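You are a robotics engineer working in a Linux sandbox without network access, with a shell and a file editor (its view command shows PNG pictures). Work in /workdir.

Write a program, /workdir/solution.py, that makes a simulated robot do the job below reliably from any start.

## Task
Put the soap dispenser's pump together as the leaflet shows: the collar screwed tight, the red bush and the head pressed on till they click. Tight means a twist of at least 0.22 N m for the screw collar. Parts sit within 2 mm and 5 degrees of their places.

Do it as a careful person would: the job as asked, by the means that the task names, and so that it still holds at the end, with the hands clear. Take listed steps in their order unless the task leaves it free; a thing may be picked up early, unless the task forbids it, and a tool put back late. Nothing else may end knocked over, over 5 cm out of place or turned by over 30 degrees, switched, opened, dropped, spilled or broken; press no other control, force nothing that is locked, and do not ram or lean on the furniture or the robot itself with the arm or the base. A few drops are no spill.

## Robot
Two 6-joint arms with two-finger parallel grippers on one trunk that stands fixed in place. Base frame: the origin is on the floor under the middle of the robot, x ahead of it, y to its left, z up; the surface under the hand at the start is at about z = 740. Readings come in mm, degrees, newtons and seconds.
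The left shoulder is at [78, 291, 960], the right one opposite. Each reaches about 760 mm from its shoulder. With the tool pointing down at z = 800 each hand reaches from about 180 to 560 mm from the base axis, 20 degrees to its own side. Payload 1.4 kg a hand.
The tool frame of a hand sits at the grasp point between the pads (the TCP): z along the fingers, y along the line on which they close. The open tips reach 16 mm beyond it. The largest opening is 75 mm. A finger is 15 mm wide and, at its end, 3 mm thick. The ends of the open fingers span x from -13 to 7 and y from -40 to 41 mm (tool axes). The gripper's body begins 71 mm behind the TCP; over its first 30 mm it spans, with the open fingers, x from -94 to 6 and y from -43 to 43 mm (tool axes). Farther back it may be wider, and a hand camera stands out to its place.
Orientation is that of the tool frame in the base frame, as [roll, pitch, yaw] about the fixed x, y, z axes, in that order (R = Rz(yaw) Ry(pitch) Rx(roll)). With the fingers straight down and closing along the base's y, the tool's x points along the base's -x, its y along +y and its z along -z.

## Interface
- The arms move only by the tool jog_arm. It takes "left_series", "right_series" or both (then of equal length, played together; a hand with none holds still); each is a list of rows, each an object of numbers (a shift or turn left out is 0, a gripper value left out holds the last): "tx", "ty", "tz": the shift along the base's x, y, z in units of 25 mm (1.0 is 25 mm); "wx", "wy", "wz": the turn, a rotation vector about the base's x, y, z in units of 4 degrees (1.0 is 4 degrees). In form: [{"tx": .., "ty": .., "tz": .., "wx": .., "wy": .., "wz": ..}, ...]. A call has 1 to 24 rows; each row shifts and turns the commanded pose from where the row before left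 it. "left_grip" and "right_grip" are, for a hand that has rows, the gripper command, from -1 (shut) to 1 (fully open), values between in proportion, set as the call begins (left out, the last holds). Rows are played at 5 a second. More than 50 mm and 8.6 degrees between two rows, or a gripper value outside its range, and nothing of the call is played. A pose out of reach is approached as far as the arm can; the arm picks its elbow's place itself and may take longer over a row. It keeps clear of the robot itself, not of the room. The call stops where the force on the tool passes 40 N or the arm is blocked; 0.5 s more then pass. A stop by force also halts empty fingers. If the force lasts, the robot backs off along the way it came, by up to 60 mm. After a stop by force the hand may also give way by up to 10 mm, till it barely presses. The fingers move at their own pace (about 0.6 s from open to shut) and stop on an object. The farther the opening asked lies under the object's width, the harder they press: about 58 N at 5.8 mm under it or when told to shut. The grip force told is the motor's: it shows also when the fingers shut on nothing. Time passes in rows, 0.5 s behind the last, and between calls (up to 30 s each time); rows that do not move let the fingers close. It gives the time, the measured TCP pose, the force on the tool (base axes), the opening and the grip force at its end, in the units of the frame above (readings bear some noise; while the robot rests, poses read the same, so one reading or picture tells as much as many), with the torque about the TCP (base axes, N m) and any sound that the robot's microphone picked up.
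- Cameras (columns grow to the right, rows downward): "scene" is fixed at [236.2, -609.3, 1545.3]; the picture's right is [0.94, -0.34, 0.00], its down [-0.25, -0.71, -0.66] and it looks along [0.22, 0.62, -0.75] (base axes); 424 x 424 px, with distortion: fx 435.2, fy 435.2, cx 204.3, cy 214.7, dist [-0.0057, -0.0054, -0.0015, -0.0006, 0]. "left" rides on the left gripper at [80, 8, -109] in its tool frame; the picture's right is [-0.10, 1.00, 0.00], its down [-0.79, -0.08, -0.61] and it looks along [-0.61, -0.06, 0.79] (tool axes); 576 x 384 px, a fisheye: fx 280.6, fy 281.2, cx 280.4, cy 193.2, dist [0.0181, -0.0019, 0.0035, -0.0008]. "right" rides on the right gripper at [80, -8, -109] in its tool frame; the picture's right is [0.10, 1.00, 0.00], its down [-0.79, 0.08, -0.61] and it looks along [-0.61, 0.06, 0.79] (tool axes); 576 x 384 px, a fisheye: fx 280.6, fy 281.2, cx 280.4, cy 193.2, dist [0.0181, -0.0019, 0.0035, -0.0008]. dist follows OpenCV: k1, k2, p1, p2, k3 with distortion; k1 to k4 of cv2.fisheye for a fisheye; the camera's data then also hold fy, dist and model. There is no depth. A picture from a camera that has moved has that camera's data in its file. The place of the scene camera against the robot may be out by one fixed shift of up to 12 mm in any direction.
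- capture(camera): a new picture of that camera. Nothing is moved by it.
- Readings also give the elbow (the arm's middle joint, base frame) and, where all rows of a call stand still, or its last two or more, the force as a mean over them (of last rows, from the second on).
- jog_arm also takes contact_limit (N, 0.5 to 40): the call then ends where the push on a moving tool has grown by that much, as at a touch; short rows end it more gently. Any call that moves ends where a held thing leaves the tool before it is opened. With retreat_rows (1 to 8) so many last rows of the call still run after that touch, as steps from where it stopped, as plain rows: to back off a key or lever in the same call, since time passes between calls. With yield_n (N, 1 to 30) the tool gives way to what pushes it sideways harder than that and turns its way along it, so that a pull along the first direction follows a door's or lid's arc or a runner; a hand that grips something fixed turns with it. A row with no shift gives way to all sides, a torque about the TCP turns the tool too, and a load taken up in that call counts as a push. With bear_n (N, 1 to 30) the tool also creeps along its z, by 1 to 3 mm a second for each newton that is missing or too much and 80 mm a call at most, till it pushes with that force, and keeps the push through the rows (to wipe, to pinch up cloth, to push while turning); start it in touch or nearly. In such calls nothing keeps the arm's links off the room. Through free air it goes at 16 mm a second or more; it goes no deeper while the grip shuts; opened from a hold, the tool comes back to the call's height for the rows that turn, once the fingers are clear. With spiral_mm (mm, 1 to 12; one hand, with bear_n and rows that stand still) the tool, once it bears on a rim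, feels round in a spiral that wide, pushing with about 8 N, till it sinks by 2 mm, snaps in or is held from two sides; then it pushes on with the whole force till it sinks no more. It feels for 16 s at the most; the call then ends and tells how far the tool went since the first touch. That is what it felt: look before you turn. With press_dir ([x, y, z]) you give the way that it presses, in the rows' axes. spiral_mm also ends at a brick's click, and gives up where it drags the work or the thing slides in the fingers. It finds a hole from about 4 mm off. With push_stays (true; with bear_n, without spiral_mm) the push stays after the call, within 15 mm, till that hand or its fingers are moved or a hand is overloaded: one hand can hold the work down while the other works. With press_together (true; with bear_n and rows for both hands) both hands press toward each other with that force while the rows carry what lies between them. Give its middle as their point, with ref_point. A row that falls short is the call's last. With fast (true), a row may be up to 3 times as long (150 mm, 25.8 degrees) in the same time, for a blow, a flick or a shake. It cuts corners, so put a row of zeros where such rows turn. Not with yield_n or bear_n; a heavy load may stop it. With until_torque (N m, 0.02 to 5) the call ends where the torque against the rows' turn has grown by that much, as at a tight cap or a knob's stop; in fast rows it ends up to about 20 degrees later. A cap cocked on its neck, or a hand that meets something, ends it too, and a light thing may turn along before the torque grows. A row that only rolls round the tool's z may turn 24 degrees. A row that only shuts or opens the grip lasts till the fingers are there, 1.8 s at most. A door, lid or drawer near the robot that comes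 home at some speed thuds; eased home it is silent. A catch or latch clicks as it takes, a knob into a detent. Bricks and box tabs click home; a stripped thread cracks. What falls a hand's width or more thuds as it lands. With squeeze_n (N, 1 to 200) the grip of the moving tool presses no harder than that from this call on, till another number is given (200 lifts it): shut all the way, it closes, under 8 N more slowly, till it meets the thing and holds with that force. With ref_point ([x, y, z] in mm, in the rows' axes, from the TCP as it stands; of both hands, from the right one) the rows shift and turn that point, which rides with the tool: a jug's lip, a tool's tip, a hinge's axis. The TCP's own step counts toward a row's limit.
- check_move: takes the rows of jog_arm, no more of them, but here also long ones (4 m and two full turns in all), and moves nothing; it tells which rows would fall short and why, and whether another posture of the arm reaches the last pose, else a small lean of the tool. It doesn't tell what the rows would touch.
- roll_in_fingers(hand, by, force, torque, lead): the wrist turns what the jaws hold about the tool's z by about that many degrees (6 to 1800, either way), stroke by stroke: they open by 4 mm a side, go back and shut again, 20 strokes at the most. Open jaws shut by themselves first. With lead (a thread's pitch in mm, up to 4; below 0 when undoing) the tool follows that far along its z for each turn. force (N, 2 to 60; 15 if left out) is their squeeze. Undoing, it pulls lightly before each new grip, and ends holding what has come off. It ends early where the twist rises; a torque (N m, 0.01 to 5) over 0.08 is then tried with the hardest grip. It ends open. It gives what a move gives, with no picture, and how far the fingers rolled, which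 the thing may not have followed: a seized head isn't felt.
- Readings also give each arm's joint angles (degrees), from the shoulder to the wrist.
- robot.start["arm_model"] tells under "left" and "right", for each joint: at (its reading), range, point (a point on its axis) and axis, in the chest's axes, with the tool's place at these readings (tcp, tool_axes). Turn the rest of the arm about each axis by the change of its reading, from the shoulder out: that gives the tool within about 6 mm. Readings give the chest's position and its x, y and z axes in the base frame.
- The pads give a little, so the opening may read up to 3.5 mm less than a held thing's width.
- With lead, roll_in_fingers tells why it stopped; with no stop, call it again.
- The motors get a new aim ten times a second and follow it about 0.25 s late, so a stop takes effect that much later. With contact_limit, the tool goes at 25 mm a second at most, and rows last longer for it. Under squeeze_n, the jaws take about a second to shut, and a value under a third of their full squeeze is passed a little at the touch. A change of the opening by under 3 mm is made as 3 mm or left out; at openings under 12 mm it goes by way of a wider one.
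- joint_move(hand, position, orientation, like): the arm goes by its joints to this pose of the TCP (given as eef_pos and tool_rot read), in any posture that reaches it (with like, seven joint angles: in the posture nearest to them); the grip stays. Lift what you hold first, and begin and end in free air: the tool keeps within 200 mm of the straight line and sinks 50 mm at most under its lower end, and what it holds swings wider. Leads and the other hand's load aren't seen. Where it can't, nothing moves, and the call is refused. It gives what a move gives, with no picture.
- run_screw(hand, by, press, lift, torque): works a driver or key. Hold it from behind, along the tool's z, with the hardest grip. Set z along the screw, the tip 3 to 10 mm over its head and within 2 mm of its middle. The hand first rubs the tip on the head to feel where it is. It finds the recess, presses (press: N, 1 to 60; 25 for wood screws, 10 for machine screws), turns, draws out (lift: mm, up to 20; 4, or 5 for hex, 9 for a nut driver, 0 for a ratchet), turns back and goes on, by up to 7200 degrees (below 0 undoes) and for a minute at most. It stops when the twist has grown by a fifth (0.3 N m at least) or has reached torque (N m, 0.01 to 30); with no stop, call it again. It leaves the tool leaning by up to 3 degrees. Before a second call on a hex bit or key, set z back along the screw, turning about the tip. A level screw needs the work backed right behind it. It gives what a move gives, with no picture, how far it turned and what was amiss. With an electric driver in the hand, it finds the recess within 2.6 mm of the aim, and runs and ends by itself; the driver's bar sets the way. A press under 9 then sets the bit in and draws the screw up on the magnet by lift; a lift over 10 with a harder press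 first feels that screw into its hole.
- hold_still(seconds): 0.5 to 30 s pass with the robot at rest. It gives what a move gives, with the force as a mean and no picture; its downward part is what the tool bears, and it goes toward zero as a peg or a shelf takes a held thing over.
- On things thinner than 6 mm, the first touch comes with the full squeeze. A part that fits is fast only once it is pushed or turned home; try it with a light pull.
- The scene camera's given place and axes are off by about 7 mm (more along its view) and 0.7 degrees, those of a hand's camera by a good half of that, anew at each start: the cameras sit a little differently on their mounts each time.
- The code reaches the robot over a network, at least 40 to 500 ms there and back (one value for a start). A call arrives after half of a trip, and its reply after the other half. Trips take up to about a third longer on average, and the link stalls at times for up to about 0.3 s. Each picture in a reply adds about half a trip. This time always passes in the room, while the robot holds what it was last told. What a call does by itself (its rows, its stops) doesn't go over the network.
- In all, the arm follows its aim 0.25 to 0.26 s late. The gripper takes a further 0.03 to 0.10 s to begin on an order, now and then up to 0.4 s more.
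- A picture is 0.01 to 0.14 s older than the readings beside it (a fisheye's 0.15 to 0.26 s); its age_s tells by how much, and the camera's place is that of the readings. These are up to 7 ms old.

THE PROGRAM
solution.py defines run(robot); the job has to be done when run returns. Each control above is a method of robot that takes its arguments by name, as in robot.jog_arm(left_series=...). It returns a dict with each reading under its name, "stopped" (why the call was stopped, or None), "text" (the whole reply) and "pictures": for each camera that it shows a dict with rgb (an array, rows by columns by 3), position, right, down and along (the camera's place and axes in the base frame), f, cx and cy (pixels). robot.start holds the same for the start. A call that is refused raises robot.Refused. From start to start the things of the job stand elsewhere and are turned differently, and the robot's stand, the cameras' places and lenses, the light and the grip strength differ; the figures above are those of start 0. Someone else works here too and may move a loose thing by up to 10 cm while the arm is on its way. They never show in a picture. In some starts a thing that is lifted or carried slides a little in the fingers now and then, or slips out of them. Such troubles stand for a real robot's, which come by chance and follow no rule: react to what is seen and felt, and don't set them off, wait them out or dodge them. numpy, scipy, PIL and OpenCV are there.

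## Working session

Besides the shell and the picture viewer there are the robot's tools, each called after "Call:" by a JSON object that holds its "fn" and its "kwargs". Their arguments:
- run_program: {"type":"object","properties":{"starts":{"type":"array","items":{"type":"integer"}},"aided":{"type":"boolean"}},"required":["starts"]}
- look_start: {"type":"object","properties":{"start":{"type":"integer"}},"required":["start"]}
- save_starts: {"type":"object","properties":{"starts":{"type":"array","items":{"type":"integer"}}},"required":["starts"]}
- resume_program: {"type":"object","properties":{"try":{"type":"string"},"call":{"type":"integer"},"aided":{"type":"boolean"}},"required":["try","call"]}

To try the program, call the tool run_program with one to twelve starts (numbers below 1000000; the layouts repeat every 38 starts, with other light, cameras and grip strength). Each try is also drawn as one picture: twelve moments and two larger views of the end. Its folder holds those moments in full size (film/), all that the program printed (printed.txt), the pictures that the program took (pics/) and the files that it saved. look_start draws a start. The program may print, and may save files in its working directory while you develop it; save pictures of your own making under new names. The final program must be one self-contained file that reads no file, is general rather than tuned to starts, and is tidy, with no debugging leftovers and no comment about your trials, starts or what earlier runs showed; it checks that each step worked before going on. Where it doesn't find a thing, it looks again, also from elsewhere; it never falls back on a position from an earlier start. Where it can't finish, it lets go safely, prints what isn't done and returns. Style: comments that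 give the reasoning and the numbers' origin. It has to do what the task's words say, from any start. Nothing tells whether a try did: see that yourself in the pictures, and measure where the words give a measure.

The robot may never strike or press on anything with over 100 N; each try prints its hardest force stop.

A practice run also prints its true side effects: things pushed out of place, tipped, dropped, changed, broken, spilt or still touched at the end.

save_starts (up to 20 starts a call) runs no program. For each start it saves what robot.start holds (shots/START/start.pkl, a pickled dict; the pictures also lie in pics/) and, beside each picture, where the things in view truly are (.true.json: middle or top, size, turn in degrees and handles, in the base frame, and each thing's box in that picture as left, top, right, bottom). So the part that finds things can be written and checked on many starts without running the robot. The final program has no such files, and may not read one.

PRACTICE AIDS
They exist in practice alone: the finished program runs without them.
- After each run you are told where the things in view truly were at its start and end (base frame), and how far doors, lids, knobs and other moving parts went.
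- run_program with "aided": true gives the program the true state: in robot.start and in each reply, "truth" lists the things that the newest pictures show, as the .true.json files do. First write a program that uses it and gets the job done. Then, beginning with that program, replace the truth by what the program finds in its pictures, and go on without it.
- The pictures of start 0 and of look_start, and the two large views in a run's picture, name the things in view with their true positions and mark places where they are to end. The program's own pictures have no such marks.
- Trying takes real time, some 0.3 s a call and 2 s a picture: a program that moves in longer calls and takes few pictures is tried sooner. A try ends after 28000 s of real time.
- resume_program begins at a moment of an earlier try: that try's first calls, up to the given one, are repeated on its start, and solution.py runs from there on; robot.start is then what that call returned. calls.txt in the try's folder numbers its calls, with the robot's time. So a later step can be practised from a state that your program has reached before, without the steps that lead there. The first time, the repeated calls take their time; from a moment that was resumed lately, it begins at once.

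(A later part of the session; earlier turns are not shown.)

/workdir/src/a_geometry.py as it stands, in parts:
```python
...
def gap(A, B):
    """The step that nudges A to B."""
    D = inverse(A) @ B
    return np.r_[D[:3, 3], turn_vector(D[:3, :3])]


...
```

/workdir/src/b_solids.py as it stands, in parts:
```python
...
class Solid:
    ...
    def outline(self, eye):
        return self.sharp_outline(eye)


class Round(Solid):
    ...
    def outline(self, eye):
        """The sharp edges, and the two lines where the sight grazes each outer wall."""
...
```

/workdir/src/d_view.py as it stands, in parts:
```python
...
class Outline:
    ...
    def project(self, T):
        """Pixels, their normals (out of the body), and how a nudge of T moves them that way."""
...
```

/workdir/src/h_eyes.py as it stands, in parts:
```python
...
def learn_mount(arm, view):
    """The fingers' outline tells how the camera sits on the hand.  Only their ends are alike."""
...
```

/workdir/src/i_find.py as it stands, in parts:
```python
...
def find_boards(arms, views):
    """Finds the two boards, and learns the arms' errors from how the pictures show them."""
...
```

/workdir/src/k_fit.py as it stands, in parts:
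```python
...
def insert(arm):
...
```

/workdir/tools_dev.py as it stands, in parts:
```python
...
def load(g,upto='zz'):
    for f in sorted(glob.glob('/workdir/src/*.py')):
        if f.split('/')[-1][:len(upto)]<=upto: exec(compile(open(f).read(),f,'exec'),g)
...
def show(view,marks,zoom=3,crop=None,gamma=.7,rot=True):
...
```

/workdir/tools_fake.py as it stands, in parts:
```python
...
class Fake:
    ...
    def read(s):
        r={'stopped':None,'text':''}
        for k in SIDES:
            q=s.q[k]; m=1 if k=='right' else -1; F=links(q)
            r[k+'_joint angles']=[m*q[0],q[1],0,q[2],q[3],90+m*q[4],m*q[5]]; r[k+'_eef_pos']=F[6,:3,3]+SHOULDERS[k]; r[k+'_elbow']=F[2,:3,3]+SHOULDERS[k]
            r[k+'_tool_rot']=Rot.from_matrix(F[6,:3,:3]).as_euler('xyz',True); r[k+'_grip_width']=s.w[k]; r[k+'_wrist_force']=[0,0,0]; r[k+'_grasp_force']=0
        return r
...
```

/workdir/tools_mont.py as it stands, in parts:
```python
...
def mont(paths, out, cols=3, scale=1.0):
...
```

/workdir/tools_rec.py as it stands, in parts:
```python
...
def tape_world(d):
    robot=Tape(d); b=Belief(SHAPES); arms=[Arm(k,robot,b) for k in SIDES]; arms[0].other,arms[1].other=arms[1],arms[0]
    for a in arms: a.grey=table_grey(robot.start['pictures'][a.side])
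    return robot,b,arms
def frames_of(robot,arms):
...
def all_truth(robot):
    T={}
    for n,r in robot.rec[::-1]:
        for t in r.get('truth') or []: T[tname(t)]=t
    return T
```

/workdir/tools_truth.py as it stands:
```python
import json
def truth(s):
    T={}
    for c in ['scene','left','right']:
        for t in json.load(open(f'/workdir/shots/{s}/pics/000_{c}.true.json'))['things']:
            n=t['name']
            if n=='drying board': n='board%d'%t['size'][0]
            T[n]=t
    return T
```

```bash
cd /workdir; cat build.py dev_hooks.py dev_setup.py exp2.py exp9.py exp10.py tools_dev.py tools_rec.py tools_fake.py tmp/f1.py lg.sh
```

```text
import sys,glob,base64,zlib,pickle
s=''.join(open(f).read() for f in sorted(glob.glob('/workdir/src/*.py')))+('\nCK=[]\n' if sys.argv[1:] else '')
for f in sys.argv[1:]:
    if f.endswith('.pkl'):
        raw=open(f,'rb').read(); s+='\nCK.append(%r)\n'%base64.b64encode(zlib.compress(raw)); print(f,'resume at call',pickle.loads(raw)['calls'])
    else: s+=open(f).read()
open('/workdir/solution.py','w').write(s); compile(s,'solution.py','exec'); print(len(s.split('\n')),'lines')


# ---------------------------------------------------------------- development hooks
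import os, pickle, time, sys
np.set_printoptions(suppress=True, linewidth=200, precision=2)
LOG = open('log.txt', 'w', buffering=1)
def log(*a): print(*a, file=LOG)
NAMES={'soap dispenser':'bottle','seal ring':'ring','pump barrel':'barrel','dip tube':'tube','valve ball':'ball','pump spring':'spring','pump piston':'piston','guide bush':'bush','screw collar':'collar','pump head':'head','leaflet':'leaflet'}
def tname(t): return NAMES.get(t['name']) or {320:'long',256:'short'}.get(int(t['size'][0]),t['name'])
HALF=dict(bottle=71,ring=5,barrel=40,tube=35,ball=6,spring=18,piston=33.5,bush=7.5,collar=11.4,head=13,long=37,short=31,leaflet=133)
def tpose(t):
    n=tname(t); T=pose([*t['centre'][:2],t['foot_top_z'][0]],turn(t['yaw']*EZ))
    if n=='head': T=T@pose([0,13,0],turn(-90*EZ))
    if n=='leaflet': T=T@pose([0,-96,0],turn(90*EZ))
    return T
class Spy:
    def __init__(s,robot): s.robot=robot; s.start=robot.start; s.Refused=robot.Refused; s.calls=0; s.truth={}; s.pics=0; s.t0=time.time(); s.take(robot.start)
    def take(s,r):
        for t in r.get('truth') or []: s.truth[tname(t)]=t
    def __getattr__(s,n):
        def call(**k):
            if s.calls>BUDGET[0]: raise SystemError('call budget')
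            r=getattr(s.robot,n)(**k); s.calls+=1; s.take(r)
            if n=='capture': s.pics+=1; s.last_pic=r['pictures'][k['camera']]
            odd=' / '.join(l for l in r['text'].split('\n') if l and not l.startswith(('left_','right_','chest','t:','truth','left joints','right joints')))
            if n!='capture' and (r.get('stopped') or odd): log('   !',s.calls,n,r.get('stopped'),'|',odd[:400])
            return r
        return call
BUDGET=[700]; SPY=[None]; SHOTS=[]
def picture(view,marks,tag,crop=25,size=420):
    im=(255*np.clip(view.rgb[:,:,::-1]/200,0,1)**.75).astype(np.uint8); lo=np.zeros(2,int)
    marks=[m for m in marks if len(m[0])]
    if crop is not None and marks:
        U=np.vstack([m[0] for m in marks if m[2]] or [m[0] for m in marks]); lo=np.maximum(U.min(0)-crop,0).astype(int); hi=(U.max(0)+crop).astype(int); im=im[lo[1]:hi[1],lo[0]:hi[0]]
    z=size/max(im.shape[:2]); im=cv2.resize(im,None,fx=z,fy=z,interpolation=cv2.INTER_CUBIC)
    for U,c,_ in marks:
        for u in (U-lo+.5)*z-.5: cv2.circle(im,(int(round(u[0])),int(round(u[1]))),0,c,-1)
    im=np.ascontiguousarray(im[::-1,::-1]); cv2.putText(im,tag,(2,12),cv2.FONT_HERSHEY_SIMPLEX,.42,(0,255,255),1,cv2.LINE_AA)
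    os.makedirs('ov',exist_ok=True); cv2.imwrite('ov/%03d.jpg'%SPY[0].pics,im,[cv2.IMWRITE_JPEG_QUALITY,92])
_fit_thing=fit_thing; _look=look; MARKS=[]
def fit_thing(arm,view,name,noise=0.0):
    seen,f=_fit_thing(arm,view,name,noise); ok=f.count>0
    log('      fit',name+'*'*(np.ndim(noise)>0),f.count,'share %.2f surprise %.1f'%(f.share,f.surprise),gap(seen.T,f.T))
    if ok:
        u=f.outline.project(f.T)[0]; main=name not in('long','short','leaflet','bottle')
        MARKS.extend([(u[f.found>.5],(0,255,0),main),(u[f.found<=.5],(0,0,255),main)])
    return seen,f
def look(arm,names,view=None,steady=()):
    view=view or arm.photo(); MARKS.clear(); b=arm.belief
    log('   look #%d'%SPY[0].pics,arm.side,'call',SPY[0].calls)
    r=_look(arm,names,view,steady); picture(view,MARKS,'%d %s %s'%(SPY[0].pics,arm.side,','.join(names)))
    pickle.dump(dict(pic=SPY[0].last_pic,grey=arm.grey,side=arm.side,names=names,camera=b.camera(arm.side).T,things={n:b.at(n) for n in SHAPES if n in b.values},tools={a.side:(a.tool,a.opening) for a in (arm,arm.other)},truth=dict(SPY[0].truth)),open('ov/%03d.pkl'%SPY[0].pics,'wb'))
    return r
def compare(b,names):
    for n in names:
        t=SPY[0].truth.get(n)
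        if t and n in b.values:
            T=b.at(n); log('      %-7s belief'%n,carry(T,[13*(n=='head'),0,HALF[n]]),'tilt %.1f'%angle(T[:3,2],EZ),'sd',np.sqrt(np.diag(b.doubt(b.where(n))))[:3],'truth',t['centre'],t['tilt'],t['foot_top_z'])

_play=Arm.play; FL=open('forces.txt','w',buffering=1)
def play(self,aims,opening=None,**o):
    r=_play(self,aims,opening,**o)
    if not r: print(self.side,*np.r_[self.aim,self.q,self.bias,self.force,self.reply[self.side+'_moment']].round(3),file=FL)
    return r
Arm.play=play

def setup(robot):
    robot=SPY[0]=Spy(robot); b=Belief(SHAPES); arms={s:Arm(s,robot,b) for s in SIDES}
    arms['left'].other,arms['right'].other=arms['right'],arms['left']
    for s,a in arms.items():
        a.grey=table_grey(robot.start['pictures'][s]); f=learn_mount(a,View(robot.start['pictures'][s],a.grey)); log('mount',f.count,f.share,f.surprise)
    def from_truth():
        for n,t in robot.truth.items():
            if n in SHAPES and n not in b.values and t['tilt']<3: b.put(n,tpose(t),spread(.6,.6,.1,.1,.1,.5) if n not in('piston','tube') else spread(.6,.6,.3,1,1,1))
    from_truth()
    for s,a in arms.items(): travel(a,HOME[s])
    for s,a in arms.items():
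        k=1 if s=='left' else -1
        for p,hd,pt in (((300,300,1010),0,15),((330,130,990),-40,25),((400,430,980),-50,20)):
            travel(a,a.motors_for(pose([p[0],k*p[1],p[2]],hand_turn(k*hd,pt)))); v=a.photo(); from_truth(); learn_mount(a,v)
            look(a,[n for n in('long','short','bottle','collar','ring','bush','head','ball','barrel') if n in b.values],v)
        travel(a,HOME[s])
    return robot,b,list(arms.values())
def station(b):
    G=np.array([(x,y,TABLE+6) for x in range(300,401,10) for y in range(-100,101,10)],float)
    db=np.min([SHAPES[n][0].distance(carry(inverse(b.at(n)),G)) for n in('long','short')],0)
    dp=np.min([norm(G[:,:2]-b.at(n)[:2,3]) for n in SEATS if n in b.values],0)
    cost=norm((G[:,:2]-[350,0])*[1,1.3])+3*np.maximum(0,85-dp)+2*np.maximum(0,60-db)+1e3*(db<40)
    return G[cost.argmin(),:2]
import traceback
def guarded(f):
    def run(robot):
        try: f(robot)
        except Exception: log(traceback.format_exc()); print('FAILED',traceback.format_exc()[-200:])
        log('time',time.time()-SPY[0].t0,'calls',SPY[0].calls,'cpu',time.process_time())
    return run

def resync(b,n):
    t=SPY[0].truth[n]
    if norm(carry(b.at(n),[13*(n=='head'),0,HALF[n]])-t['centre'])>8 and t['tilt']<3: log('MOVED',n); b.put(n,tpose(t),spread(.6,.6,.1,.1,.1,.5)); return True
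def pick2(arms,n):
    try: return pick(arms,n)
    except Trouble as e:
        log('TROUBLE',e); b=arms[0].belief
        if 'not where' not in str(e) or not resync(b,n): raise
        return pick(arms,n)

import base64, zlib
def checkpoint(arms,tag):
    b=arms[0].belief; sq={n:s[0].scale[1] for n,s in b.shapes.items() if isinstance(s[0],Squashed)}
    pickle.dump(dict(b={k:v for k,v in b.__dict__.items() if k!='shapes'},sq=sq,calls=SPY[0].calls,pics=SPY[0].pics,truth=SPY[0].truth,
        arms=[{k:v for k,v in a.__dict__.items() if k not in('robot','belief','other','reply')} for a in arms]),open('ck_%s.pkl'%tag,'wb')); log('CHECKPOINT',tag,'call',SPY[0].calls)
def restore(robot):
    d=min([pickle.loads(zlib.decompress(base64.b64decode(c))) for c in CK],key=lambda d:sum(abs(d['b']['motors'][s][1]-robot.start[s+'_joint angles'][1])+abs(d['b']['motors'][s][2]-robot.start[s+'_joint angles'][3]) for s in SIDES)); robot=SPY[0]=Spy(robot); robot.calls,robot.pics=d['calls'],d['pics']; robot.truth={**d['truth'],**robot.truth}
    b=Belief(SHAPES); b.__dict__.update(d['b'])
    for n,s in d['sq'].items(): b.shapes[n]=[Squashed(SHAPES[n][0],s)]
    arms=[Arm.__new__(Arm) for _ in SIDES]
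    for a,o,s in zip(arms,arms[::-1],d['arms']): a.__dict__.update(s); a.robot,a.belief,a.other,a.reply=robot,b,o,robot.start
    return robot,b,arms

def pick3(arms,n):
    for k in range(3):
        try: return pick2(arms,n)
        except Trouble as e:
            if 'come along' not in str(e): raise
            a=[a for a in arms if a.load][0]; a.load=None; b=a.belief; b.shapes[n]=SHAPES[n]; b.put(n,tpose(SPY[0].truth[n]),spread(.6,.6,.1,.1,.1,.5)); a.fingers(60)
@guarded
def run(robot):
    robot,b,arms=setup(robot)
    spot=station(b); arm=pick3(arms,'bottle'); set_down(arm,spot); compare(b,['bottle']); checkpoint(arms,'bottle')
    for n in ('ring','barrel','tube','ball','spring','piston','bush','collar'):
        arm=pick3(arms,n); insert(arm); checkpoint(arms,n+'_in')
        if n=='bush': press(arm,(4,8,12,16,20,25,30)); log(arm.reply.keys())
        if n!='collar': seat(arm)
        compare(b,[n,'bottle']); checkpoint(arms,n)
@guarded
def run(robot):
    robot,b,arms=restore(robot)
    arm=[a for a in arms if a.load][0]
    seat(arm); screw(arms); compare(b,['collar','bottle']); checkpoint(arms,'collar')
    arm=pick2(arms,'head'); insert(arm); checkpoint(arms,'head_in')
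    press(arm,(4,8,12,16,20,25,30)); seat(arm); compare(b,['head','piston','bottle'])
POSTS=(((300,300,1040),0,12),((250,390,1000),30,0),((400,430,1000),-50,20),((410,280,1030),0,15),((420,130,1020),-25,15),((300,120,1020),-15,3))
@guarded
def run(robot):
    rec=[]; raw=robot
    def keep(n,r):
        d={k:v for k,v in r.items() if k not in('pictures','text')}
        d['pictures']={c:{k:v for k,v in p.items() if k!='rgb'} for c,p in (r.get('pictures') or {}).items()}; rec.append((n,d))
    class Rec:
        start=raw.start; Refused=raw.Refused
        def __getattr__(s,n):
            def call(**k):
                r=getattr(raw,n)(**k); keep(n,r); return r
            return call
    keep('start',raw.start)
    robot=SPY[0]=Spy(Rec()); b=Belief(SHAPES); arms={s:Arm(s,robot,b) for s in SIDES}
    arms['left'].other,arms['right'].other=arms['right'],arms['left']
    try:
        for s,a in arms.items():
            a.grey=table_grey(robot.start['pictures'][s]); f=learn_mount(a,View(robot.start['pictures'][s],a.grey))
        def from_truth():
            for n,t in robot.truth.items():
                if n in SHAPES and n not in b.values: b.put(n,tpose(t),spread(.6,.6,.1,.1,.1,.5))
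        from_truth()
        for s,a in arms.items(): travel(a,HOME[s])
        for s,a in arms.items():
            k=1 if s=='left' else -1
            for p,hd,pt in POSTS:
                travel(a,joints_for(pose(np.subtract([p[0],k*p[1],p[2]],SHOULDERS[s]),hand_turn(k*hd,pt)))); v=a.photo(); rec[-1][1]['tag']='survey'; from_truth(); learn_mount(a,v)
                _look(a,[n for n in('long','short','bottle') if n in b.values],v)
            travel(a,HOME[s])
        for s,a in arms.items():
            for n in ('ring','bush','barrel','spring','collar','head','ball'):
                c=np.array(robot.truth[n]['centre'],float)
                if (c[1]>0)!=(s=='left'): continue
                own=bearing(a,c)
                for off in (-35,35) if n!='ball' else (0,):
                    q=vantage(a,[c],own+np.arange(-60,61,15),own+off,distances=(200,230,260),dips=(40,50,60))
                    if q is None: log('no vantage',n); continue
                    travel(a,q); v=a.photo(); rec[-1][1]['tag']=n; _look(a,['long','short','bottle'],v)
            travel(a,HOME[s])
    finally:
        pickle.dump(rec,open('rec.pkl','wb'))
import sys, glob, types, pickle, numpy as np, cv2
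def source(upto='zz'):
    return ''.join(open(f).read() for f in sorted(glob.glob('/workdir/src/*.py')) if f.split('/')[-1][:len(upto)]<=upto)
def load(g,upto='zz'):
    for f in sorted(glob.glob('/workdir/src/*.py')):
        if f.split('/')[-1][:len(upto)]<=upto: exec(compile(open(f).read(),f,'exec'),g)
np.set_printoptions(suppress=True,linewidth=200,precision=2)
NAMES={'soap dispenser':'bottle','seal ring':'ring','pump barrel':'barrel','dip tube':'tube','valve ball':'ball','pump spring':'spring','pump piston':'piston','guide bush':'bush','screw collar':'collar','pump head':'head','leaflet':'leaflet'}
def tname(t): return NAMES.get(t['name']) or {320:'long',256:'short'}.get(int(t['size'][0]),t['name'])
HEIGHT=dict(bottle=142,ring=10,barrel=80,tube=70,ball=12,spring=36,piston=67,bush=15,collar=23,head=26,long=74,short=62,leaflet=265)
def tpose(t):
    "upright things only"
    a=np.radians(t['yaw']); T=np.eye(4); T[:2,:2]=[[np.cos(a),-np.sin(a)],[np.sin(a),np.cos(a)]]
    T[:3,3]=[*t['centre'][:2],t['foot_top_z'][0]]
    if tname(t)=='head': T[:3,3]+=T[:3,1]*13; T[:3,:2]=np.c_[-T[:3,1],T[:3,0]]
    if tname(t)=='barrel': T[:3,3]-=T[:3,0]*1
    return T
def campose(pic):
    U,_,V=np.linalg.svd(np.c_[pic['right'],pic['down'],pic['along']]); T=np.eye(4); T[:3,:3]=U@V; T[:3,3]=pic['position']; return T
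def show(view,marks,zoom=3,crop=None,gamma=.7,rot=True):
    "marks: list of (pixels,colour)"
    im=(255*np.clip(view.rgb[:,:,::-1]/220,0,1)**gamma).astype(np.uint8); lo=np.zeros(2,int)
    if crop is not None:
        U=np.vstack([m[0] for m in marks]); lo=np.maximum(U.min(0)-crop,0).astype(int); hi=(U.max(0)+crop).astype(int); im=im[lo[1]:hi[1],lo[0]:hi[0]]
    if zoom>20: zoom=max(1,zoom/max(im.shape[:2]))
    im=cv2.resize(im,None,fx=zoom,fy=zoom,interpolation=cv2.INTER_CUBIC)
    for U,c in marks:
        for u in (U-lo+.5)*zoom-.5: cv2.circle(im,(int(round(u[0])),int(round(u[1]))),1 if zoom>2.5 else 0,c,-1)
    return cv2.rotate(im,cv2.ROTATE_180) if rot else im
def grey_of(pic,View):
    v=View(pic,[100,100,100]); C=campose(pic)
    g=np.array([(x,y,740.) for x in range(220,660,8) for y in range(-450,450,8)]); u=v.pixel((g-C[:3,3])@C[:3,:3]); u=u[v.shows(u)&(u[:,1]<150+np.abs(u[:,0]-280)*.4)].astype(int)
    c=v.rgb[u[:,1],u[:,0]]; m=np.median(c,0)
    for _ in range(3):
        r=np.log((c+1)/(m+1)); ok=(np.ptp(r,axis=1)<.12)&(abs(r.mean(1))<.4); m=np.median(c[ok],0)
    return m
"offline replay of recorded runs; exec after load()"
import pickle,glob,cv2,json
from tools_truth import truth as start_truth
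def records(d):
    rec=pickle.load(open(d+'/rec.pkl','rb'))
    files=iter([f for f in sorted(glob.glob(d+'/pics/*.png')) if '/000_' not in f])
    for k,(n,r) in enumerate(rec):
        for c,p in r['pictures'].items():
            if c!='scene': p['rgb']=cv2.imread(next(files) if k else '%s/pics/000_%s.png'%(d,c))[:,:,::-1].copy()
    return rec
class Tape:
    def __init__(s,d): s.rec=records(d); s.start=s.rec[0][1]
def tape_world(d):
    robot=Tape(d); b=Belief(SHAPES); arms=[Arm(k,robot,b) for k in SIDES]; arms[0].other,arms[1].other=arms[1],arms[0]
    for a in arms: a.grey=table_grey(robot.start['pictures'][a.side])
    return robot,b,arms
def frames_of(robot,arms):
    "yields (arm, view, tag, truth) with the arms' readings brought up to date"
    T={}
    for n,r in robot.rec:
        for t in r.get('truth') or []: T[tname(t)]=t
        for a in arms:
            if a.side+'_joint angles' in r and (n=='jog_arm'):
                if abs(np.array(r[a.side+'_eef_pos'])-a.reply[a.side+'_eef_pos']).max()>.5: a.note(r)
        for a in arms:
            if a.side in r['pictures'] and n!='jog_arm': yield a,a.develop(r['pictures'][a.side]),r.get('tag',n),dict(T)
def all_truth(robot):
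    T={}
    for n,r in robot.rec[::-1]:
        for t in r.get('truth') or []: T[tname(t)]=t
    return T
"kinematic stand-in, exec after load()"
from tools_truth import truth
from scipy.spatial.transform import Rotation as Rot
import time
class Fake:
    def __init__(s):
        s.q={k:HOME[k].copy() for k in SIDES}; s.T={k:links(s.q[k])[6] for k in SIDES}; s.w={k:75. for k in SIDES}; s.start=s.read(); s.calls=0; s.rows=0; s.stop=0
    def read(s):
        r={'stopped':None,'text':''}
        for k in SIDES:
            q=s.q[k]; m=1 if k=='right' else -1; F=links(q)
            r[k+'_joint angles']=[m*q[0],q[1],0,q[2],q[3],90+m*q[4],m*q[5]]; r[k+'_eef_pos']=F[6,:3,3]+SHOULDERS[k]; r[k+'_elbow']=F[2,:3,3]+SHOULDERS[k]
            r[k+'_tool_rot']=Rot.from_matrix(F[6,:3,:3]).as_euler('xyz',True); r[k+'_grip_width']=s.w[k]; r[k+'_wrist_force']=[0,0,0]; r[k+'_grasp_force']=0
        return r
    def jog_arm(s,**o):
        s.calls+=1
        for k in SIDES:
            for row in o.get(k+'_series',[]):
                s.rows+=1; T=s.T[k]; s.T[k]=pose(T[:3,3]+25*np.array([row['tx'],row['ty'],row['tz']]),turn(4*np.array([row['wx'],row['wy'],row['wz']]))@T[:3,:3])
                q=joints_for(s.T[k])
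                if not np.isnan(q).any(): s.q[k]=np.clip(s.q[k],q-DEAD_BAND,q+DEAD_BAND)
            if k+'_grip' in o: s.w[k]=max((o[k+'_grip']+1)*37.5,s.stop if o[k+'_grip']<=-.99 else 0)
        return s.read()
def fake_world(layout):
    robot=Fake(); b=Belief(SHAPES); arms=[Arm(k,robot,b) for k in SIDES]; arms[0].other,arms[1].other=arms[1],arms[0]
    for t in truth(layout).values():
        n=tname(t)
        if n in SHAPES and t['tilt']<3:
            T=pose([*t['centre'][:2],t['foot_top_z'][0]],turn(t['yaw']*EZ))
            if n=='head': T=T@pose([0,13,0],turn(-90*EZ))
            if n=='leaflet': T=T@pose([0,-96,0],turn(90*EZ))
            b.put(n,T,spread(.5,.5,.1,.1,.1,.5))
    return robot,b,arms
def fake_from(f):
    d=pickle.load(open(f,'rb')); robot=Fake(); b=Belief(SHAPES); b.__dict__.update(d['b'])
    arms=[Arm.__new__(Arm) for _ in SIDES]
    for a,o,s in zip(arms,arms[::-1],d['arms']):
        a.__dict__.update(s); a.robot,a.belief,a.other=robot,b,o; robot.q[a.side]=a.q.copy(); a.bias=np.zeros(6); a.aim=a.q.copy(); robot.T[a.side]=links(a.q)[6]; robot.w[a.side]=a.opening
    return robot,b,arms
log=print
import sys; sys.path.insert(0,'/workdir')
import tools_dev; from tools_dev import *; tools_dev.load(globals()); exec(open('/workdir/tools_fake.py').read()); exec(open('/workdir/tools_rec.py').read())
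from tools_mont import mont
ims=[]; yaw=lambda P:np.degrees(np.arctan2(P[1,0],P[0,0]))
log=lambda *a:print(*['%.2f'%x for x in a if not isinstance(x,str)],end=' ')
for d in sorted(glob.glob('/workdir/runs/0[34][90]_start*'))[int(sys.argv[1])::2]:
    if '030_' in d: continue
    robot,b,arms=tape_world(d); T=all_truth(robot); views=[]; print(d[-8:],end=' ')
    for a,v,tag,_ in frames_of(robot,arms):
        if tag in('start','survey'): learn_mount(a,v); views.append(v)
        else: break
    t0=time.time(); find_boards(arms,views); t1=time.time(); P=find_leaflet(views)
    m=chart(views,'wood',0); p=chart(views,'steel',0)
    ims.append((255*np.dstack([p,m,m])[::-1,::-1]).astype(np.uint8))
    print('%.1f %.1f'%(t1-t0,time.time()-t1),*[(b.at(n)[:2,3]-T[n]['centre'][:2]).round().tolist()+[round((yaw(b.at(n))-T[n]['yaw']+180)%360-180)] for n in BOARDS],'leaf',(carry(P,[96,0,0])[:2]-T['leaflet']['centre'][:2]).round(),round((yaw(P)-90-T['leaflet']['yaw']+180)%360-180))
mont(ims,'/workdir/tmp/m%s.png'%sys.argv[1],3,1)
#!/bin/bash
# lg.sh run start frompattern
sed -n "/$3/,\$p" /workdir/runs/$1*_start$2/log.txt | grep -v "share 0.00\|fit long\|fit short" | sed 's/\[ */[/; s/  */ /g' | awk '/look #/{printf "\n%s%s", $2, substr($3,1,1); next} /^ fit/{printf " %s %s %s s%s;", $2,$3,$5,$7; next} {printf "\n%s", $0}' | grep -v "^ *File\|^ *[~^]" | cut -c1-${4:-200}; echo
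```

```bash
cd /workdir; cat tmp/f2.py; cat tools_mont.py; cat rep.py; python3 - <<'E'
import sys; sys.path.insert(0,'/workdir')
from tools_truth import truth
for k,t in truth(13).items(): print(k,t)
E
```

```text
import sys; sys.path.insert(0,'/workdir')
import tools_dev; from tools_dev import *; tools_dev.load(globals()); exec(open('/workdir/tools_fake.py').read()); exec(open('/workdir/tools_rec.py').read())
from tools_mont import mont
ims=[]; _l=look; _f=fit_thing; ON=[0]; M=[]
def fit_thing(arm,view,name,noise=0.):
    s,f=_f(arm,view,name,noise)
    if ON[0]:
        print('  ',name,'%d %.2f s%.1f'%(f.count,f.share,f.surprise),gap(s.T,f.T).round(0),end='')
        if f.count:
            u=f.outline.project(f.T)[0]; M.extend([(u[f.found>.5],(0,255,0)),(u[f.found<=.5],(0,0,255))])
    return s,f
def look(arm,names,view,steady=()):
    ON[0]=1; M.clear(); print(arm.side[0],end=''); _l(arm,names,view,steady); print(); ON[0]=0; ims.append(show(view,M,1))
for d in sys.argv[1:]:
    robot,b,arms=tape_world('/workdir/runs/'+d); T=all_truth(robot); views=[]
    for a,v,tag,_ in frames_of(robot,arms):
        if tag in('start','survey'): learn_mount(a,v); views.append(v)
        else: break
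    find_boards(arms,views); print(b.values['left joints'][:6],b.values['right joints'][:6])
mont(ims[:14],'/workdir/tmp/m.png',3,.85)
import sys, cv2, numpy as np
def mont(paths, out, cols=3, scale=1.0):
    ims=[cv2.imread(p) if isinstance(p,str) else p for p in paths]
    ims=[cv2.resize(i,None,fx=scale,fy=scale,interpolation=cv2.INTER_CUBIC) for i in ims]
    h=max(i.shape[0] for i in ims); w=max(i.shape[1] for i in ims)
    rows=(len(ims)+cols-1)//cols
    M=np.zeros((rows*h,cols*w,3),np.uint8)
    for k,i in enumerate(ims):
        M[(k//cols)*h:(k//cols)*h+i.shape[0],(k%cols)*w:(k%cols)*w+i.shape[1]]=i
    cv2.imwrite(out,M)
if __name__=='__main__':
    mont(sys.argv[4:],sys.argv[1],int(sys.argv[2]),float(sys.argv[3]))
def rep(f,a,b):
    s=open('/workdir/'+f).read(); assert s.count(a)>=1,(f,a); open('/workdir/'+f,'w').write(s.replace(a,b))
def cut(f,a,b,new):
    "replace from marker a up to (not including) marker b (None: the end)"
    s=open('/workdir/'+f).read(); i=s.index(a); j=len(s) if b is None else s.index(b,i+1); open('/workdir/'+f,'w').write(s[:i]+new+s[j:])
soap dispenser {'name': 'soap dispenser', 'centre': [432.0, 35.0, 811.0], 'size': [60.0, 60.0, 142.0], 'yaw': 10.0, 'tilt': 0, 'foot_top_z': [740.0, 882.0], 'box': [350, 182, 356, 213]}
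seal ring {'name': 'seal ring', 'centre': [555.0, 111.0, 745.0], 'size': [33.0, 33.0, 10.0], 'yaw': 18.0, 'tilt': 0, 'foot_top_z': [740.0, 750.0]}
pump barrel {'name': 'pump barrel', 'centre': [547.0, 370.0, 780.0], 'size': [32.0, 30.0, 80.0], 'yaw': -111.0, 'tilt': 0, 'foot_top_z': [740.0, 820.0], 'box': [479, 250, 508, 290]}
dip tube {'name': 'dip tube', 'centre': [421.0, -309.0, 789.0], 'size': [16.0, 16.0, 70.0], 'yaw': -81.0, 'tilt': 0, 'foot_top_z': [754.0, 824.0], 'box': [135, 172, 148, 185]}
valve ball {'name': 'valve ball', 'centre': [554.0, 214.0, 746.0], 'size': [12.0, 12.0, 12.0], 'yaw': -44.0, 'tilt': 0, 'foot_top_z': [740.0, 752.0]}
pump spring {'name': 'pump spring', 'centre': [557.0, -221.0, 758.0], 'size': [17.0, 17.0, 36.0], 'yaw': 101.0, 'tilt': 0, 'foot_top_z': [740.0, 776.0], 'box': [205, 221, 218, 241]}
pump piston {'name': 'pump piston', 'centre': [410.0, -246.0, 785.0], 'size': [17.0, 17.0, 67.0], 'yaw': -81.0, 'tilt': 0, 'foot_top_z': [752.0, 819.0], 'box': [180, 153, 197, 172]}
guide bush {'name': 'guide bush', 'centre': [419.0, 329.0, 747.0], 'size': [21.0, 21.0, 15.0], 'yaw': 23.0, 'tilt': 0, 'foot_top_z': [740.0, 755.0], 'box': [500, 205, 511, 218]}
screw collar {'name': 'screw collar', 'centre': [336.0, -26.0, 759.0], 'size': [41.0, 41.0, 23.0], 'yaw': 82.0, 'tilt': 24, 'foot_top_z': [736.0, 781.0], 'box': [332, 118, 366, 151]}
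pump head {'name': 'pump head', 'centre': [314.0, 309.0, 753.0], 'size': [32.0, 58.0, 26.0], 'yaw': 37.0, 'tilt': 0, 'foot_top_z': [740.0, 765.0], 'box': [514, 151, 542, 175]}
board320 {'name': 'drying board', 'centre': [400.0, -182.0, 777.0], 'size': [320.0, 90.0, 74.0], 'yaw': -81.0, 'tilt': 0, 'foot_top_z': [740.0, 814.0], 'box': [137, 125, 344, 183]}
board256 {'name': 'drying board', 'centre': [361.0, 274.0, 771.0], 'size': [256.0, 90.0, 62.0], 'yaw': -92.0, 'tilt': 0, 'foot_top_z': [740.0, 802.0], 'box': [432, 137, 552, 220]}
```

View /workdir/start0/pics/000_scene.png

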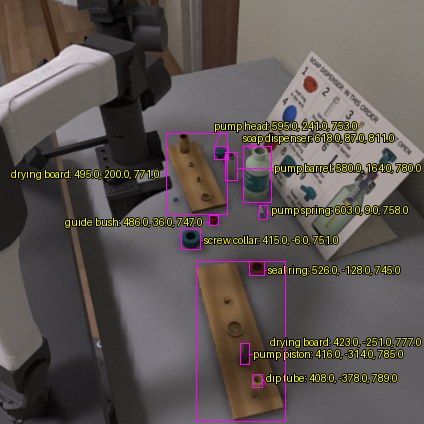

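```bash
cd /workdir; export OMP_NUM_THREADS=1; cat > tmp/f3.py <<'E'
import sys; sys.path.insert(0,'/workdir')
import tools_dev; from tools_dev import *; tools_dev.load(globals()); exec(open('/workdir/tools_fake.py').read()); exec(open('/workdir/tools_rec.py').read())
from tools_mont import mont
ims=[]; _f=fit_thing; M={}
def fit_thing(arm,view,name,noise=0.):
    s,f=_f(arm,view,name,noise)
    if np.ndim(noise) and noise[0,0]>20:
        print(arm.side[0],views.index(view),name,'%d %.2f s%.1f'%(f.count,f.share,f.surprise),gap(s.T,f.T).round(0))
        if f.count:
            u=f.outline.project(f.T)[0]; M.setdefault(views.index(view),[]).extend([(u[f.found>.5],(0,255,0)),(u[f.found<=.5],(0,0,255))])
    return s,f
for d in sys.argv[1:]:
    robot,b,arms=tape_world('/workdir/runs/'+d); T=all_truth(robot); views=[]
    for a,v,tag,_ in frames_of(robot,arms):
        if tag in('start','survey'): learn_mount(a,v); views.append(v)
        else: break
    find_boards(arms,views); print(b.values['left joints'][:6],b.values['right joints'][:6])
mont([show(v,M.get(k,[]),1) for k,v in enumerate(views)][:9],'/workdir/tmp/m.png',3,.85)
E
python3 tmp/f3.py 039_start13
```

```text
support long 0.61
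support short 0.59
support long 0.81
support short 0.83
l 0 long 110 0.71 s2.8 [-20.  -4. -55.   4.  -1.   0.]
l 0 short 242 0.75 s3.5 [-25. -27. -23.   6.  -2.  -2.]
r 1 long 287 0.71 s9.4 [ 47.  -4. -60.  -2.  16. -10.]
r 1 short 214 0.90 s2.7 [50. 20. 36. -3. -6. -2.]
l 2 long 177 0.71 s2.1 [-18.   8.  14.   3.   1.  -1.]
l 2 short 280 0.67 s5.5 [  4.  -7. -14.  -1.  12.  -5.]
l 3 long 38 0.89 s2.2 [-0. -7.  5. -4.  3.  0.]
l 3 short 282 0.72 s3.1 [-10.  -9.  -8.  -2.   6.  -3.]
l 4 long 109 0.64 s2.7 [-7. 15.  6. -4.  3.  2.]
l 4 short 254 0.82 s2.1 [-16.   2. -14.  -1.  -0.   1.]
l 5 long 108 0.81 s2.4 [-6.  6.  5. -5.  2.  0.]
l 5 short 106 0.96 s1.6 [15.  6. -4.  0. -0.  1.]
l 6 long 242 0.80 s2.3 [-3.  8.  2.  5.  0.  1.]
l 6 short 0 0.00 sinf [-7.  5. -1.  0.  0. -1.]
l 7 long 233 0.74 s4.1 [-19.   3. -13.   8.   3.  -1.]
l 7 short 295 0.68 s4.1 [-11.   3.  -9.   4.   8.  -5.]
r 8 long 337 0.90 s1.8 [ 7.  9. -6. -3. -2.  1.]
r 8 short 94 0.90 s3.2 [-35.   5.   6.  -1.  -1.   0.]
r 9 long 303 0.92 s2.2 [ 3. 17. -8. -2.  3. -2.]
r 9 short 0 0.00 sinf [0. 0. 0. 0. 0. 0.]
r 10 long 291 0.92 s2.5 [ 20.   1. -16.   1.   0.  -1.]
r 10 short 49 0.68 s1.2 [ -5.   0. -10.  -0.  -2.  -1.]
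r 11 long 259 0.61 s3.8 [  9. -10. -30.  -4.   1.  -1.]
r 11 short 9 0.95 s0.7 [ 2. -2.  3. -1.  1.  1.]
r 12 long 146 0.76 s3.8 [ -3.  -6. -24.   5.   4.  -3.]
r 12 short 159 0.53 s4.5 [-25.  -3.  34.  -2.   3.  -1.]
r 13 long 347 0.88 s2.4 [  5.  -5. -13.  -4.  -0.  -0.]
r 13 short 200 0.86 s1.8 [-4.  4. 12. -3.  1. -1.]
support long 0.53
support long 0.56
support short 0.77
support short 0.79
[-0.17 -1.22 -1.07  3.42  1.74  2.9 ] [ 0.03 -0.75  0.07  6.2   2.51  1.49]
```

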